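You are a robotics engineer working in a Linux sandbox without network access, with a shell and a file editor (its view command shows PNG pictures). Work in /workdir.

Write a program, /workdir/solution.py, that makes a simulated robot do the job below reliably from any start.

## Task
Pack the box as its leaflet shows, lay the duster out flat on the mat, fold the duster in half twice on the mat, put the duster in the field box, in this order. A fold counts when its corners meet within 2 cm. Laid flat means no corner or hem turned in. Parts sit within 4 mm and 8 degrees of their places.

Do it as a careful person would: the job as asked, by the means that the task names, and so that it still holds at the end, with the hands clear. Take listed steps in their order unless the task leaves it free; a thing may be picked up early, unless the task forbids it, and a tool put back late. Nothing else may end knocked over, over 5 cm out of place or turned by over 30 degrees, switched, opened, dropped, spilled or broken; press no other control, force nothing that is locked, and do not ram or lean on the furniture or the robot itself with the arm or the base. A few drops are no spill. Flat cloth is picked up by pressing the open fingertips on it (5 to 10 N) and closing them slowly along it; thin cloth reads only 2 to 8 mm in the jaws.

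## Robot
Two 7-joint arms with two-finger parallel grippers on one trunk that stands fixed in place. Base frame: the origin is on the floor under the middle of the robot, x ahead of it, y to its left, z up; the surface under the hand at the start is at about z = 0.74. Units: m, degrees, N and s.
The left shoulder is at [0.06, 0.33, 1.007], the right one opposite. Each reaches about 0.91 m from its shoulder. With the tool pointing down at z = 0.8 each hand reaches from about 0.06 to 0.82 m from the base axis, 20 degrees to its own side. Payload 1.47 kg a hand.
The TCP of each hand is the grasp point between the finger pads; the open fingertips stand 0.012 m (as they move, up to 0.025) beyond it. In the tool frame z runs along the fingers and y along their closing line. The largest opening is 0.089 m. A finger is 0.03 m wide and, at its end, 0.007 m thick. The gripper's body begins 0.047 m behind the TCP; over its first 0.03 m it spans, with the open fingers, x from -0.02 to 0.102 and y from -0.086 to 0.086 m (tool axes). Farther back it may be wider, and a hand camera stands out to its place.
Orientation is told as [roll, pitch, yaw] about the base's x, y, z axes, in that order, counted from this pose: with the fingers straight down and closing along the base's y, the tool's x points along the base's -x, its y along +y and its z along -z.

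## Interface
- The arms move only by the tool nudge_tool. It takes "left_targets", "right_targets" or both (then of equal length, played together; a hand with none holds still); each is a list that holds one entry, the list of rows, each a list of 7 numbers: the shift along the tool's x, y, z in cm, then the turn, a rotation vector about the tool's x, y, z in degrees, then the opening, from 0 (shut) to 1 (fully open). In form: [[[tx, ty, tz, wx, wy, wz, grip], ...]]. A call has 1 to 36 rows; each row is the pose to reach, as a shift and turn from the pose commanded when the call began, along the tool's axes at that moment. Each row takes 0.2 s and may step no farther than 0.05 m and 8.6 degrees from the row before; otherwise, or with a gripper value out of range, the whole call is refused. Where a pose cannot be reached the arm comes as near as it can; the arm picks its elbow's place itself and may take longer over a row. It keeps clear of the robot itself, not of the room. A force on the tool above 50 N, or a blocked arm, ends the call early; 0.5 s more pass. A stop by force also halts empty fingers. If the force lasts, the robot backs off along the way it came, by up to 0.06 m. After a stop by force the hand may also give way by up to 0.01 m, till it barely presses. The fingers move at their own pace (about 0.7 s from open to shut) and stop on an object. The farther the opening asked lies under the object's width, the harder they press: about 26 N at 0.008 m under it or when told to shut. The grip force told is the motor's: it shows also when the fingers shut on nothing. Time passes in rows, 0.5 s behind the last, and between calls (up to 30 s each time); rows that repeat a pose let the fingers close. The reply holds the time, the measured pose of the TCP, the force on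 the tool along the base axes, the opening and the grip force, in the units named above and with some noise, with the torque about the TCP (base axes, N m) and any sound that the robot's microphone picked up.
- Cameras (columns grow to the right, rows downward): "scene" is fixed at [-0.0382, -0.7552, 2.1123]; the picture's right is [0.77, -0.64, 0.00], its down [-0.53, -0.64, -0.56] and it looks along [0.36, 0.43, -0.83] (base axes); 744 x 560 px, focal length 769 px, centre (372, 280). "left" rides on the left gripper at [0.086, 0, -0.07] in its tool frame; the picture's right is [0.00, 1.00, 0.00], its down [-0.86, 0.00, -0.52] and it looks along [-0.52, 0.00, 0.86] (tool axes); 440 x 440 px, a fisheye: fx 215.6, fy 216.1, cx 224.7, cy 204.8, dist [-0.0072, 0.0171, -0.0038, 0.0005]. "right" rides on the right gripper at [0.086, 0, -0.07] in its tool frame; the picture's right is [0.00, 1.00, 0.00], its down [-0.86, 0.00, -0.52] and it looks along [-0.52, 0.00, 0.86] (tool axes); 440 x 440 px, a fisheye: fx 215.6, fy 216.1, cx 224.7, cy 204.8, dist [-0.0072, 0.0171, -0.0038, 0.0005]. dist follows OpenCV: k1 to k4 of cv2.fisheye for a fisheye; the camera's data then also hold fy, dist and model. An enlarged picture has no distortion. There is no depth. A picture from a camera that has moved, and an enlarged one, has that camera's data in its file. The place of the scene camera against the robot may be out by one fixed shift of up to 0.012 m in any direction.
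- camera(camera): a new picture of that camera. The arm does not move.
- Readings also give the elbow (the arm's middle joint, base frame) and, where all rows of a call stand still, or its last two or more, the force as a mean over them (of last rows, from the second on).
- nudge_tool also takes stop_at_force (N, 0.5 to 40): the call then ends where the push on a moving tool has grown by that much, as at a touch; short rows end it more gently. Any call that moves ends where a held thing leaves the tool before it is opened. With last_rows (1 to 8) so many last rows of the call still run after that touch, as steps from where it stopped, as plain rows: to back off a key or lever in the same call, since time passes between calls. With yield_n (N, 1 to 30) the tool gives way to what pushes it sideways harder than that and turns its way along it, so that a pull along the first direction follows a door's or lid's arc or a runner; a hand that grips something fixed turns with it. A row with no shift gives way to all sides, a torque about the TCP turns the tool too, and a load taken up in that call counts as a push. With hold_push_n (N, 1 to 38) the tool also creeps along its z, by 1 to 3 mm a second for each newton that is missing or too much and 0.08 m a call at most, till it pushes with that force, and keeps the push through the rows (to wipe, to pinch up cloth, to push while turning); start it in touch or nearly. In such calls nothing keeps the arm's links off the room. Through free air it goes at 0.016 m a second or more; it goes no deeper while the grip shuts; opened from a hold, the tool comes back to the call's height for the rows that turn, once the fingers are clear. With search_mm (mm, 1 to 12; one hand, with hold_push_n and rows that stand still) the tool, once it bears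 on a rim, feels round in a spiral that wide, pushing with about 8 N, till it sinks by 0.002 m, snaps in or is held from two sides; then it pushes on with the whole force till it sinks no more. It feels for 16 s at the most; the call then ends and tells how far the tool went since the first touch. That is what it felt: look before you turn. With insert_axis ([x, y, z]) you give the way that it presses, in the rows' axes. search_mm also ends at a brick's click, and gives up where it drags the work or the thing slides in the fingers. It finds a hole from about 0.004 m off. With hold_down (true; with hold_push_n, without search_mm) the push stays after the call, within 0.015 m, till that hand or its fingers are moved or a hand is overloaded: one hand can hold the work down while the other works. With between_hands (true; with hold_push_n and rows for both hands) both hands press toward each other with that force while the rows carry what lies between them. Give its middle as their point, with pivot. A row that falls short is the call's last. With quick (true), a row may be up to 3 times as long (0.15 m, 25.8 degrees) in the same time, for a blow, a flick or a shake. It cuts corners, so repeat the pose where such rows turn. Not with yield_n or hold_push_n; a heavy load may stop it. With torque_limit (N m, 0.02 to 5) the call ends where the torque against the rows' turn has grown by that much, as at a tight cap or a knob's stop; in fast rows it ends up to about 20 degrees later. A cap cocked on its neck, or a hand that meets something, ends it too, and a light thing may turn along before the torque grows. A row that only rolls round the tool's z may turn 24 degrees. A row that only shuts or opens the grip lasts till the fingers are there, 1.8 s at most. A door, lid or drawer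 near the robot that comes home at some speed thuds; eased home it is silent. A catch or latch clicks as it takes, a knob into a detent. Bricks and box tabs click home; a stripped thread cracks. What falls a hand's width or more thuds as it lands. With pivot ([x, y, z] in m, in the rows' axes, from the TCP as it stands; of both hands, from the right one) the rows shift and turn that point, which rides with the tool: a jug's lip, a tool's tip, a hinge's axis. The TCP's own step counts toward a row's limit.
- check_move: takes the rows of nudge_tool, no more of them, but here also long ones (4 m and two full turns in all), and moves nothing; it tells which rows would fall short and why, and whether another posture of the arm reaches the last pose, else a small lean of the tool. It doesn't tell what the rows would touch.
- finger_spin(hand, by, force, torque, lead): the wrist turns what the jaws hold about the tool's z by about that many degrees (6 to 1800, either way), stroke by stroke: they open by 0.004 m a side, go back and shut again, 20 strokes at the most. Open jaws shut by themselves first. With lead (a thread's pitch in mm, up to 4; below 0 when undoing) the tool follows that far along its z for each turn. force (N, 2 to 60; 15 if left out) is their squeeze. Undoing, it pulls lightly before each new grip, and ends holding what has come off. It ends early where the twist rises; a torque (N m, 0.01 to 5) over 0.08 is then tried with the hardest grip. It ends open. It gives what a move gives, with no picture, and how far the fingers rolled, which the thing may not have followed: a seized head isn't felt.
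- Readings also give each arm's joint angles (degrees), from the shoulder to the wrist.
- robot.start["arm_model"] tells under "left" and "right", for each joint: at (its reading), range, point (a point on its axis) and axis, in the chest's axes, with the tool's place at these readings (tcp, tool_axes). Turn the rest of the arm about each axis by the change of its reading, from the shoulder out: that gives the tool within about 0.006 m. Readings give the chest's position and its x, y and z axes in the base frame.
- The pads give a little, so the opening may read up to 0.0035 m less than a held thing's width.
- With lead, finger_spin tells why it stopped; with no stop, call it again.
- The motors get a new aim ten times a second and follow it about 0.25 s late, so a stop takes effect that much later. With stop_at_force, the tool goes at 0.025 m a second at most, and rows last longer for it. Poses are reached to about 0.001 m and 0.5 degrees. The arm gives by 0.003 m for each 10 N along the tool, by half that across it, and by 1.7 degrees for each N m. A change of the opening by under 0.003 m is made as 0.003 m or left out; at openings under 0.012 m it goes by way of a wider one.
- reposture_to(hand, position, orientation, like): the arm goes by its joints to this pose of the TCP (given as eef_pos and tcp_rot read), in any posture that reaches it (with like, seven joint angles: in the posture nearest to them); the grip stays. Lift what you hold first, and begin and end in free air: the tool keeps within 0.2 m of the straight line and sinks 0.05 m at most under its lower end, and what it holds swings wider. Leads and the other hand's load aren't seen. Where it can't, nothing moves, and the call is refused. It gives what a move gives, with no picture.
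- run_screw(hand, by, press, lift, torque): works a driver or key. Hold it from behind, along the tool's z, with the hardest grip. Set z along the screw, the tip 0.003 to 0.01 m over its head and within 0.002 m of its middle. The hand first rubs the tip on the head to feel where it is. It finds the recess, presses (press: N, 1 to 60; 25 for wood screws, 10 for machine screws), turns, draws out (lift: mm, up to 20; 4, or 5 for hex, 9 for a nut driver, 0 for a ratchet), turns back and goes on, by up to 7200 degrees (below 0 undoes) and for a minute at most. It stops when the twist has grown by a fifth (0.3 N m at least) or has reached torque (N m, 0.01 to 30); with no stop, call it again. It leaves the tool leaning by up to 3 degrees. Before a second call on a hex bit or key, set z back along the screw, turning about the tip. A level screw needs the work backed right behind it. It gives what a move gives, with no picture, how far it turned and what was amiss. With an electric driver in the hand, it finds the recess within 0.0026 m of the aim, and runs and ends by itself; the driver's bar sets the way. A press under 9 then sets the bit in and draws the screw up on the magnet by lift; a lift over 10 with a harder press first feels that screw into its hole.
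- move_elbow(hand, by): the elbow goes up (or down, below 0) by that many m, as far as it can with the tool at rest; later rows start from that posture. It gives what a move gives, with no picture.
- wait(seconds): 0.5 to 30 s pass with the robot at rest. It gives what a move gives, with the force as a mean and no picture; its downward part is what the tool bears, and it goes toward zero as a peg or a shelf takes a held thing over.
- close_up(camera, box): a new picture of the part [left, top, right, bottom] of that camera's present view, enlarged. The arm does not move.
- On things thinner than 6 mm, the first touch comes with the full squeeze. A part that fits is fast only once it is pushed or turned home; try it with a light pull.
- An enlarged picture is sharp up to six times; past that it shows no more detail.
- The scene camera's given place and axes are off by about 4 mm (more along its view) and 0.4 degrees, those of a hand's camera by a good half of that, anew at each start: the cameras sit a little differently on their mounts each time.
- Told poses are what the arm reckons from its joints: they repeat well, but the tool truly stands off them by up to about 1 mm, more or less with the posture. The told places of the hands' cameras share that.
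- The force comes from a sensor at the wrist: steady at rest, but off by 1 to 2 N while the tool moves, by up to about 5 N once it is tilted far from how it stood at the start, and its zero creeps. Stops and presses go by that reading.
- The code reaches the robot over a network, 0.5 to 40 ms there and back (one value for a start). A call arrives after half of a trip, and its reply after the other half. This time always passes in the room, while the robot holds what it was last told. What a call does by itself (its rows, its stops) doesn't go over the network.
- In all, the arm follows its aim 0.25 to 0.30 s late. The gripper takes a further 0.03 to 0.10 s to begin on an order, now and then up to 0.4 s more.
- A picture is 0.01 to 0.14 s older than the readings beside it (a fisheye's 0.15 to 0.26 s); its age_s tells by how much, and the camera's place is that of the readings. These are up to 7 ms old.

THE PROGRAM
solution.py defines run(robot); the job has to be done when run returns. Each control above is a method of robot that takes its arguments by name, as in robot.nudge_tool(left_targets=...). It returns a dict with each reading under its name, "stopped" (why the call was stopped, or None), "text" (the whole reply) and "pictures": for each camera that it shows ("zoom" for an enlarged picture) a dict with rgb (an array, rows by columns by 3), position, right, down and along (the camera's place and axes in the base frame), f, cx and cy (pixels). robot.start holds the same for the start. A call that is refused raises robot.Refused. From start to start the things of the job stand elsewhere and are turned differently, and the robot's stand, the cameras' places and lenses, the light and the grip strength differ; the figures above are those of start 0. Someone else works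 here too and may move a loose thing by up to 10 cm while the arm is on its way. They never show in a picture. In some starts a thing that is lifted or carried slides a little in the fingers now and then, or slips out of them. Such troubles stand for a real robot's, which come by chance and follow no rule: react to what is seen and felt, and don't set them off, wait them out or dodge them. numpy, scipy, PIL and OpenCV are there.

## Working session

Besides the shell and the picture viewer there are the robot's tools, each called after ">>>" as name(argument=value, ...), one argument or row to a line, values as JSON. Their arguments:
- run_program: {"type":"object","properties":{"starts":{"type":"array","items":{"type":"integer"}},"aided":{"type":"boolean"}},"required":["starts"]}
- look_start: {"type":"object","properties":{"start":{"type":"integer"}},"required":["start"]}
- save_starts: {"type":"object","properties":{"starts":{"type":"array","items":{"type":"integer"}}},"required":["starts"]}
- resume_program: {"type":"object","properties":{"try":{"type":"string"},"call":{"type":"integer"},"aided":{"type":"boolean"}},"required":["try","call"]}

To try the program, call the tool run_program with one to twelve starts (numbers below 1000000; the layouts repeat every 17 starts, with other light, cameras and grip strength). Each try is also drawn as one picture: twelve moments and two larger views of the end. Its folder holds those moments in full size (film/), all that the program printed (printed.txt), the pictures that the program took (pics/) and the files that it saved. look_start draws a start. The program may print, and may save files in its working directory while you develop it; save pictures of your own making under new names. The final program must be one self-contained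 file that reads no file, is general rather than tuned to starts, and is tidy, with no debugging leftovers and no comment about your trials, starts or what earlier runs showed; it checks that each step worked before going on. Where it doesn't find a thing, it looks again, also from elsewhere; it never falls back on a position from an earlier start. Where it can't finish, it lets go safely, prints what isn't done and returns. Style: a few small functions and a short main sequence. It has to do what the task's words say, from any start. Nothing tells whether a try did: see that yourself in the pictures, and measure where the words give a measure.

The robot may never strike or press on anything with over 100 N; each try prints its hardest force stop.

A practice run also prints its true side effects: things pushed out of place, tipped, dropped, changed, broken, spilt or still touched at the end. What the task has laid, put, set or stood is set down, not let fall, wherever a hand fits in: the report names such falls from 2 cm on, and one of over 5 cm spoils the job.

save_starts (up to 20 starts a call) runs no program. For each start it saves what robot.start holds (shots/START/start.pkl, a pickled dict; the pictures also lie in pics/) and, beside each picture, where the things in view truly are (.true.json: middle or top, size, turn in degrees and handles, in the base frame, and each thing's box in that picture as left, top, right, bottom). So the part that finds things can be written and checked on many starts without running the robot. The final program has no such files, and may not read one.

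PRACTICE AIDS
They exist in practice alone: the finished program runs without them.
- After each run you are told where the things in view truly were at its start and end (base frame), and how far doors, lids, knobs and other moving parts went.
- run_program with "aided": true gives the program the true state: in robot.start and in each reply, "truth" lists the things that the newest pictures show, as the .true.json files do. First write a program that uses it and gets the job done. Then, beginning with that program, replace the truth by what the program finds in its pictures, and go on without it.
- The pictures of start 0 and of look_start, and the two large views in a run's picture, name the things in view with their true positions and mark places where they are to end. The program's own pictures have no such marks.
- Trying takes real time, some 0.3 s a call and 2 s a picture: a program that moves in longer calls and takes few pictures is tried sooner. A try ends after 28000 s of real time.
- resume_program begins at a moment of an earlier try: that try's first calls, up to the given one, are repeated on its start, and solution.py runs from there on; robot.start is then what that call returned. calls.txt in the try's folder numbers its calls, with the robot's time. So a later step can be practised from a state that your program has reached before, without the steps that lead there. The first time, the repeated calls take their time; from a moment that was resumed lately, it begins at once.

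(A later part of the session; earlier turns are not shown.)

View /workdir/tmp/m.png

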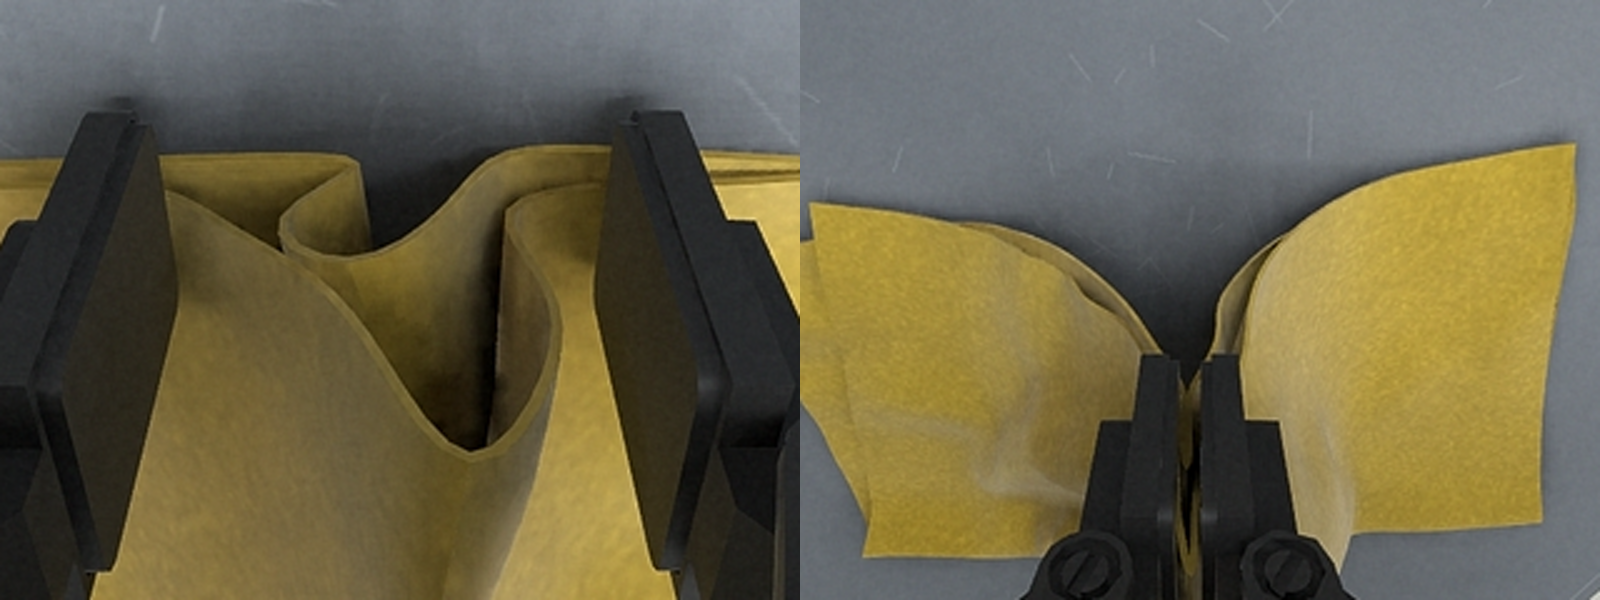

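```bash
cd /workdir; wc -l dev/*.py | tail -40; cat dev/core.py
```

```text
   342 dev/cloth_018.py
   339 dev/cloth_019.py
   396 dev/cloth_020.py
   423 dev/cloth_029.py
   174 dev/cloth_lib.py
   207 dev/core.py
    27 dev/dataset.py
    75 dev/debug.py
    17 dev/e1.py
    19 dev/e2.py
    30 dev/e3.py
    23 dev/e4.py
    32 dev/ev_side.py
    49 dev/fake.py
    12 dev/flow.py
    10 dev/guard.py
    10 dev/main_cloth.py
    12 dev/mont.py
    93 dev/see.py
    14 dev/sheet.py
     1 dev/t.py
    20 dev/tools.py
    41 dev/x.py
    52 dev/x1.py
   112 dev/x10.py
   103 dev/x11.py
    24 dev/x12.py
    33 dev/x13.py
    48 dev/x14.py
    36 dev/x15.py
    40 dev/x16.py
    31 dev/x2.py
    53 dev/x3.py
    52 dev/x4.py
    70 dev/x5.py
    45 dev/x6.py
    62 dev/x7.py
    67 dev/x8.py
    78 dev/x9.py
  4166 total
import itertools

import numpy as np
import cv2
from scipy import ndimage, optimize
from scipy.spatial.transform import Rotation as Rot

TABLE = 0.74
HANDS = ('left', 'right')
SIDE = {'left': 1, 'right': -1}
OTHER = {'left': 'right', 'right': 'left'}
SHOULDER = {'left': np.array([0.06, 0.33, 1.007]), 'right': np.array([0.06, -0.33, 1.007])}
FULL_OPEN = 0.0887
TOOL_DOWN = np.diag([-1.0, 1.0, -1.0])


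class Trouble(Exception):
    """A step could not be done."""


def note(*words):
    pass


def unit(deg):
    return np.array([np.cos(np.radians(deg)), np.sin(np.radians(deg))])


def bearing(v):
    return float(np.degrees(np.arctan2(v[1], v[0])))


def wrap(deg, period=360):
    return (deg + period / 2) % period - period / 2


def dist(a, b):
    return float(np.linalg.norm(np.asarray(a) - np.asarray(b)))


def orient(yaw, lean=(0, 0)):
    """Tool axes for a yaw and a lean (degrees, the level direction in which the fingers point)."""
    tilt = Rot.from_rotvec([lean[1], -lean[0], 0], degrees=True)
    return (tilt * Rot.from_euler('z', yaw, degrees=True)).as_matrix() @ TOOL_DOWN


def azimuth(hand, p):
    return bearing(np.asarray(p[:2]) - SHOULDER[hand][:2])


def wrist_span(hand, p, lean=(0, 0)):
    """Distance from the shoulder to the wrist; the arm is straight at 0.649 m."""
    z = orient(0, lean)[:, 2]
    w = np.asarray(p) - 0.247 * z - SHOULDER[hand]
    return np.hypot(w @ z, np.linalg.norm(w - (w @ z) * z) - 0.076)


def pose(p, yaw, lean=(0, 0), grip=0.0):
    return np.array([*p, yaw, *lean, grip], float)


def reaching(hand, p, yaw, grip=0.0):
    """A pose that leans as much as the arm needs: outward when far away, inward when high and close to the shoulder."""
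    out = unit(azimuth(hand, p))
    far = next((a for a in range(0, 80, 2) if wrist_span(hand, p, out * a) < 0.63), 80)
    close = np.clip(200 * (0.38 - dist(p[:2], SHOULDER[hand][:2])), 0, 25) * np.clip((p[2] - 0.8) / 0.15, 0, 1)
    return pose(p, yaw, out * (far or -close), grip)


def wrist_turn(hand, p, yaw):
    """How far the last joint stands from its middle; it ends at about 170 degrees."""
    return abs(yaw - azimuth(hand, p) - 180)


def hull(q):
    """Level corners of the gripper's body and camera at a pose."""
    shape = np.array([[-0.025, 0.088], [0.03, 0.088], [0.105, 0.03], [0.105, -0.03], [0.03, -0.088], [-0.025, -0.088]])
    return q[:2] + shape @ [-unit(q[3]), unit(q[3] + 90)]


class Arms:
    """Moves the hands through poses [x, y, z, yaw, lean x, lean y, grip]; yaw counts whole turns of the wrist."""

    def __init__(self, robot):
        self.robot = robot
        self.state = robot.start
        self.grip = {h: min(1.0, self.width(h) / FULL_OPEN) for h in HANDS}

    def pos(self, hand):
        return np.array(self.state[hand + '_eef_pos'], float)

    def axes(self, hand):
        return Rot.from_euler('xyz', self.state[hand + '_tcp_rot'], degrees=True).as_matrix() @ TOOL_DOWN

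    def force(self, hand):
        return np.array(self.state[hand + '_force'], float)

    def width(self, hand):
        return self.state[hand + '_gripper_width']

    def now(self, hand):
        axes = self.axes(hand)
        z = axes[:, 2]
        lean = unit(bearing(z)) * np.degrees(np.arccos(np.clip(-z[2], -1, 1)))
        yaw = -bearing((orient(0, lean).T @ axes)[:, 0])
        guess = azimuth(hand, self.pos(hand)) + 180 + SIDE[hand] * self.state[hand + '_joint angles'][6]
        return pose(self.pos(hand), guess + wrap(yaw - guess), lean, self.grip[hand])

    def but(self, hand, p=None, yaw=None, lean=None, grip=None):
        """The present pose with some of its parts changed."""
        q = self.now(hand)
        for part, value in ((slice(0, 3), p), (3, yaw), (slice(4, 6), lean), (6, grip)):
            if value is not None:
                q[part] = value
        return q

    def send(self, rows, **options):
        for hand, poses in rows.items():
            p, axes = self.pos(hand), self.axes(hand)
            options[hand + '_targets'] = [[
                np.r_[axes.T @ (q[:3] - p) * 100,
                      Rot.from_matrix(axes.T @ orient(q[3], q[4:6])).as_rotvec(degrees=True),
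                      np.clip(q[6], 0, 1)].tolist() for q in poses]]
            self.grip[hand] = poses[-1][6]
        self.state = self.robot.nudge_tool(**options)
        note('sent', self.state, len(poses))

    def move(self, ways, step=0.045, turn=8.0, **options):
        """Plays lists of waypoints, one list a hand, together. Tells whether all hands arrived."""
        if options.get('quick'):
            step, turn = 2 * step, 2.5 * turn
        rows = {h: [self.now(h)] for h in ways}
        for k in range(max(len(w) for w in ways.values())):
            legs = {h: (rows[h][-1], w[min(k, len(w) - 1)]) for h, w in ways.items()}
            n = max(max(dist(a[:3], b[:3]) / step, np.linalg.norm(a[3:6] - b[3:6]) / turn * 1.05, 1) for a, b in legs.values())
            n = int(np.ceil(n))
            for h, (a, b) in legs.items():
                rows[h] += [a + (b - a) * i / n for i in range(1, n + 1)]
        rows = {h: r[1:] for h, r in rows.items()}
        while True:
            n = min(next((i for i, q in enumerate(r[:36]) if np.linalg.norm(q[3:6] - self.now(h)[3:6]) > 165), 36)
                    for h, r in rows.items())
            part = {h: r[:n] for h, r in rows.items()}
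            rows = {h: r[n:] for h, r in rows.items()}
            self.send(part, **options)
            if self.state['stopped'] or any(dist(self.pos(h), r[-1][:3]) > 0.012 for h, r in part.items()):
                note('short', {h: (self.now(h), r[-1]) for h, r in part.items()})
                return False
            if not any(rows.values()):
                return True

    def picture(self, camera):
        reply = self.robot.camera(camera=camera)
        note('picture', reply)
        return reply['pictures'][camera]

    def zoom(self, camera, points):
        """An enlarged picture that just holds these points."""
        cam = lens(self, camera)
        uv = project(cam, np.asarray(points, float))
        size = np.array(cam['rgb'].shape[1::-1])
        lo, hi = np.clip(uv.min(0), 0, size - 20), np.clip(uv.max(0), 20, size)
        reply = self.robot.close_up(camera=camera, box=[int(v) for v in (*lo, *np.maximum(hi, lo + 19))])
        note('picture', reply)
        return reply['pictures']['zoom']


def lens(arms, camera):
    """The camera's data at the present pose, good enough to aim an enlargement."""
    cam = dict(arms.robot.start['pictures'][camera])
    if camera != 'scene':
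        axes = arms.axes(camera)
        cam.update(position=arms.pos(camera) + axes @ [0.086, 0, -0.07], right=axes[:, 1],
                   down=axes @ [-0.855, 0, -0.518], along=axes @ [-0.518, 0, 0.855])
    return cam


def project(pic, points):
    d = np.asarray(points, float) - pic['position']
    x, y, z = d @ pic['right'], d @ pic['down'], d @ pic['along']
    if pic.get('model') == 'fisheye':
        r = np.hypot(x, y) + 1e-12
        t = np.arctan2(r, z)
        scale = t * np.polyval([*pic['dist'][::-1], 1], t * t) / r
    else:
        scale = 1 / np.maximum(z, 1e-3)
    return np.stack([pic['cx'] + pic['f'] * scale * x, pic['cy'] + pic.get('fy', pic['f']) * scale * y], -1)


def sample(pic, points, image=None):
    """The picture's colours at a grid of points in space; black outside the picture."""
    uv = (project(pic, points) - 0.5).astype(np.float32)
    return cv2.remap(pic['rgb'] if image is None else image, uv[..., 0], uv[..., 1], cv2.INTER_LINEAR)


class Plan:
    """A level grid; rows run along x and columns along y."""

    def __init__(self, centre, half, z=TABLE, res=0.001):
        self.res, self.origin = res, np.asarray(centre[:2]) - half
        n = np.round(2 * np.broadcast_to(half, 2) / res).astype(int)
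        x, y = np.meshgrid(*(self.origin[i] + res * np.arange(n[i]) for i in (0, 1)), indexing='ij')
        self.points = np.dstack([x, y, np.full_like(x, z)])

    def xy(self, pixels):
        """Base coordinates of (column, row) pixels."""
        return self.origin + self.res * np.asarray(pixels, float)[..., ::-1]
```

```bash
cd /workdir; cat dev/see.py; cat dev/debug.py
```

```text
# ---------------------------------------------------------------- seeing the duster

DUSTER = np.array([0.410, 0.311])


def yellowness(rgb):
    r, g, b = cv2.split(cv2.GaussianBlur(rgb.astype(np.float32), (0, 0), 0.8))
    return np.where(g > 0.6 * r, (np.minimum(r, g) - b) / (r + g + b + 15), 0).astype(np.float32)


def largest(mask):
    labels, n = ndimage.label(mask)
    return ndimage.binary_fill_holes(labels == 1 + np.argmax(np.bincount(labels.ravel())[1:])) if n else mask


class Rect:
    """A level rectangle: its middle, the bearing of its first side, and its two side lengths."""

    def __init__(self, x, y, angle, length, width):
        self.centre, self.angle, self.size = np.array([x, y]), angle, np.array([length, width])
        self.axes = np.array([unit(angle), unit(angle + 90)])

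    def at(self, a, b):
        """The point at these shares (-1 to 1) of the half sides."""
        return self.centre + (np.array([a, b]) * self.size / 2) @ self.axes

    def outside(self, points):
        """How far the points lie outside the rim; negative inside."""
        return (abs((points - self.centre) @ self.axes.T) - self.size / 2).max(-1)

    def corners(self):
        return np.array([self.at(a, b) for a, b in ((1, 1), (-1, 1), (-1, -1), (1, -1))])


class Outline:
    """The outline of the yellow cloth in a picture, laid on a level plan."""

    def __init__(self, pic, plan, allowed=True):
        self.image = sample(pic, plan.points)
        self.plan = plan
        rough = largest(ndimage.binary_opening((sample(pic, plan.points, yellowness(pic['rgb'])) > 0.13) & allowed, iterations=2))
        if rough.sum() * plan.res ** 2 < 0.003:
            raise Trouble('the duster is not in sight')
        tint = self.image.astype(np.float32) @ np.float32([0.5, 0.5, -1])
        core = ndimage.binary_erosion(rough, iterations=7)
        level = cv2.GaussianBlur(tint * core, (0, 0), 10) / (cv2.GaussianBlur(np.float32(core), (0, 0), 10) + 1e-6)
        self.mask = largest(core | rough & (tint > 0.5 * level))
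        self.area = self.mask.sum() * plan.res ** 2
        self.centre = plan.xy(np.argwhere(self.mask).mean(0)[::-1])
        raw = max(cv2.findContours(self.mask.astype(np.uint8), cv2.RETR_EXTERNAL, cv2.CHAIN_APPROX_NONE)[0], key=len)
        raw = ndimage.gaussian_filter1d(plan.xy(raw[:, 0]), 1.5, axis=0, mode='wrap')
        arc = np.r_[0, np.cumsum(np.linalg.norm(np.diff(raw, axis=0), axis=1))]
        self.rim = np.stack([np.interp(np.arange(0, arc[-1], 0.001), arc, raw[:, i]) for i in (0, 1)], 1)
        if cv2.contourArea(np.float32(self.rim), oriented=True) < 0:
            self.rim = self.rim[::-1]

    def nearest(self, p):
        return self.rim[np.argmin(np.linalg.norm(self.rim - p, axis=1))]

    def tips(self, span=30, widest=135):
        """Convex bends of the outline as (point, inward bearing, angle), sharpest first."""
        ahead, behind = (np.roll(self.rim, -k, 0) - self.rim for k in (span, -span))
        first = np.degrees(np.arctan2(ahead[:, 1], ahead[:, 0]))
        angle = (np.degrees(np.arctan2(behind[:, 1], behind[:, 0])) - first) % 360
        peaks = np.flatnonzero((angle == ndimage.minimum_filter1d(angle, span + 1, mode='wrap')) & (angle < widest))
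        return [(self.rim[i], first[i] + angle[i] / 2, angle[i]) for i in sorted(peaks, key=lambda i: angle[i])]

    def sides(self):
        """Pairs of tips that may end a side of the cloth, as (flaw, first tip, second tip, full length), counterclockwise."""
        tips = [(np.argmin(np.linalg.norm(self.rim - p, axis=1)), p, angle) for p, _, angle in self.tips(widest=150)]
        for (i, p, a), (j, q, b) in itertools.permutations(tips, 2):
            bow = (np.roll(self.rim, -i, 0)[:(j - i) % len(self.rim)] - p) @ unit(bearing(q - p) - 90)
            if 0.24 < dist(p, q) < 0.44 and bow.max() < 0.06:
                length = DUSTER[int(dist(p, q) < 0.335)]
                yield abs(dist(p, q) - length) + 0.5 * bow.max() - 0.3 * bow.min() + 0.0006 * (abs(a - 92) + abs(b - 92)), p, q, length

    def fit(self, size, free=False):
        """The rectangle of this size (if free: of about this size) that the most of the outline follows."""
        rim, trials = self.rim[::4], []
        for angle in range(0, 180, 2):
            axes = np.array([unit(angle), unit(angle + 90)])
            lo, hi = np.percentile(rim @ axes.T, [4, 96], axis=0) + [size / 2, -size / 2]
            trials += [[*(np.array([a, b]) @ axes), angle, *size] for a in (lo[0], hi[0]) for b in (lo[1], hi[1])]
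        start = min(trials, key=lambda t: abs(np.clip(Rect(*t).outside(rim), -0.015, 0.04)).mean())
        n = 5 if free else 3
        best = optimize.least_squares(lambda v: Rect(*v, *start[n:]).outside(rim), start[:n], loss='cauchy',
                                      f_scale=0.003, x_scale=[1, 1, 200, 1, 1][:n]).x
        return Rect(*best, *start[n:])

    def corner_gaps(self, rect):
        return np.array([dist(c, self.nearest(c)) for c in rect.corners()])
import time as _time
np.set_printoptions(precision=3, suppress=True, linewidth=250)
_T0 = _time.time()
_LOG = open('log.txt', 'w')
def _things(r):
    t = r.get('truth')
    return [] if t is None else t['things'] if isinstance(t, dict) else t
def _find(r, name):
    return [t for t in _things(r) if t['name'] == name]
_n = [0]
def note(*w):
    if w[0] == 'sent':
        r = w[1]
        extra = [l[:150] for l in r['text'].split('\n') if not l.startswith(('time_s', 'left_', 'right_', 'chest', 'left joints allow', 'right joints allow', 'stops so far'))]
        s = f"  [{_time.time()-_T0:.0f}s sim {r['time_s']}] {w[2]} rows " + ' | '.join(f"{h[0]} {r[h+'_eef_pos']} {r[h+'_tcp_rot']} F {r[h+'_force']} w {r[h+'_gripper_width']} e {np.round(r[h+'_elbow'],2).tolist()} q7 {r[h+'_joint angles'][6]:.0f}" for h in HANDS) + (f'\n  NOTE {extra}' if extra else '')
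    elif w[0] == 'picture':
        d = _find(w[1], 'duster')
        s = "  picture" + (f" TRUTH {d[0]['own_corners']} open {d[0]['lies_open']} top {d[0]['top_z']}" if d else '')
    else:
        s = ' '.join(str(v) for v in w)
    _LOG.write(s + '\n'); _LOG.flush()
def show(name, im):
    _n[0] += 1
    cv2.imwrite(f'dbg{_n[0]:02d}_{name}.png', im[..., ::-1] if im.ndim == 3 else im)
def resumed(robot):
    if 'left' not in (robot.start.get('pictures') or {}):
        pics = {c: robot.camera(camera=c)['pictures'][c] for c in HANDS}
        robot.start['pictures'] = pics
def jaws(arms, h, name, r=0.045):
    A = arms.axes(h); p = arms.pos(h)
    pts = [p + A @ [0, b * r, 0.015 + c * r] for b in (-1, 1) for c in (-1, 1)]
    cam = lens(arms, h); uv = project(cam, np.array([p + A @ [0, 0, 0.015]]))[0]; k = int(r / 0.12 * 216)
    reply = arms.robot.close_up(camera=h, box=[int(np.clip(v, 0, 440)) for v in (uv[0] - k, uv[1] - k, uv[0] + k, uv[1] + k)])
    note('picture', reply)
    show(name + h[0], reply['pictures']['zoom']['rgb'])
def spot(arms, h, p, name, r=0.05):
    pic = arms.zoom(h, [[p[0] + a * r, p[1] + b * r, TABLE] for a in (-1, 1) for b in (-1, 1)])
    show(name + h[0], pic['rgb'])
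def draw(o, marks=(), rect=None):
    im = o.image.copy()
    px = lambda p: tuple(int(v) for v in ((np.asarray(p[:2]) - o.plan.origin) / o.plan.res)[::-1])
    for p in marks:
        cv2.circle(im, px(p), 7, (255, 0, 0), 2)
    if rect is not None:
        for p in rect.corners():
            cv2.circle(im, px(p), 2, (0, 0, 255), -1)
    return im[::-1, ::-1]
def variant(robot, n, salt=0):
    return int(abs(np.asarray(robot.start['pictures']['scene']['position']).sum()) * 1e4 // (1 + 6 * salt)) % n
def layout(robot):
    T = {0: [0.694, 0.086], 1: [0.592, 0.066], 2: [0.619, 0.193], 3: [0.666, 0.005], 4: [0.688, 0.021], 5: [0.691, 0.079], 6: [0.652, 0.01], 7: [0.58, 0.056], 8: [0.673, 0.103], 9: [0.575, 0.004], 10: [0.607, 0.083], 11: [0.612, 0.044], 13: [0.625, 0.031], 14: [0.607, 0.072], 15: [0.614, 0.017], 16: [0.622, 0.074]}
    c = _find(robot.start, 'duster')[0]['centre'][:2]
    return min(T, key=lambda k: dist(T[k], c))
def truth_of(arms):
    return _find(arms.robot.close_up(camera='left', box=[0, 0, 440, 440]), 'duster') or _find(arms.robot.close_up(camera='right', box=[0, 0, 440, 440]), 'duster')
def report(d, o, rect, name):
    C = sorted(rect.corners(), key=lambda c: (c[0] < rect.centre[0], c[1] < rect.centre[1]))
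    show(name, draw(o, rect=rect)[40:640, 60:660])
    T = truth_of(d.arms)
    note('REPORT', name, round(d.arms.state['time_s']), 's share', round(o.area / DUSTER.prod(), 3), 'off', round(1000 * abs(rect.outside(o.rim)).max()), 'gaps', [round(1000 * dist(c, o.nearest(c))) for c in C],
         *(('true', [round(1000 * min(dist(c, t[:2]) for t in T[0]['own_corners'])) - 6 for c in C], T[0]['lies_open'], T[0]['top_z']) if T else ()))
def meet(arms, name, rect=None):
    T = truth_of(arms)
    if T:
        C = np.array(T[0]['own_corners']); D = np.linalg.norm(C[:, None] - C, axis=2) * 1000
        note('STAGE', name, round(arms.state['time_s']), 's', *(() if rect is None else (rect.size.round(3),)), 'd', sorted(int(v) for v in D[np.triu_indices(4, 1)] if v < 200), 'top', T[0]['top_z'], 'open', T[0]['lies_open'])
        note('corners', name, C.tolist())
def side(arms, name, hands=HANDS, box=(125, 110, 325, 310)):
    ims = []
    for h in hands:
        reply = arms.robot.close_up(camera=h, box=list(box))
        ims.append(reply['pictures']['zoom']['rgb'])
    T = _find(reply, 'duster')
    note('SIDE', name, {h: arms.width(h) for h in HANDS}, T and T[0]['own_corners'])
    show(name, np.hstack(ims))
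```

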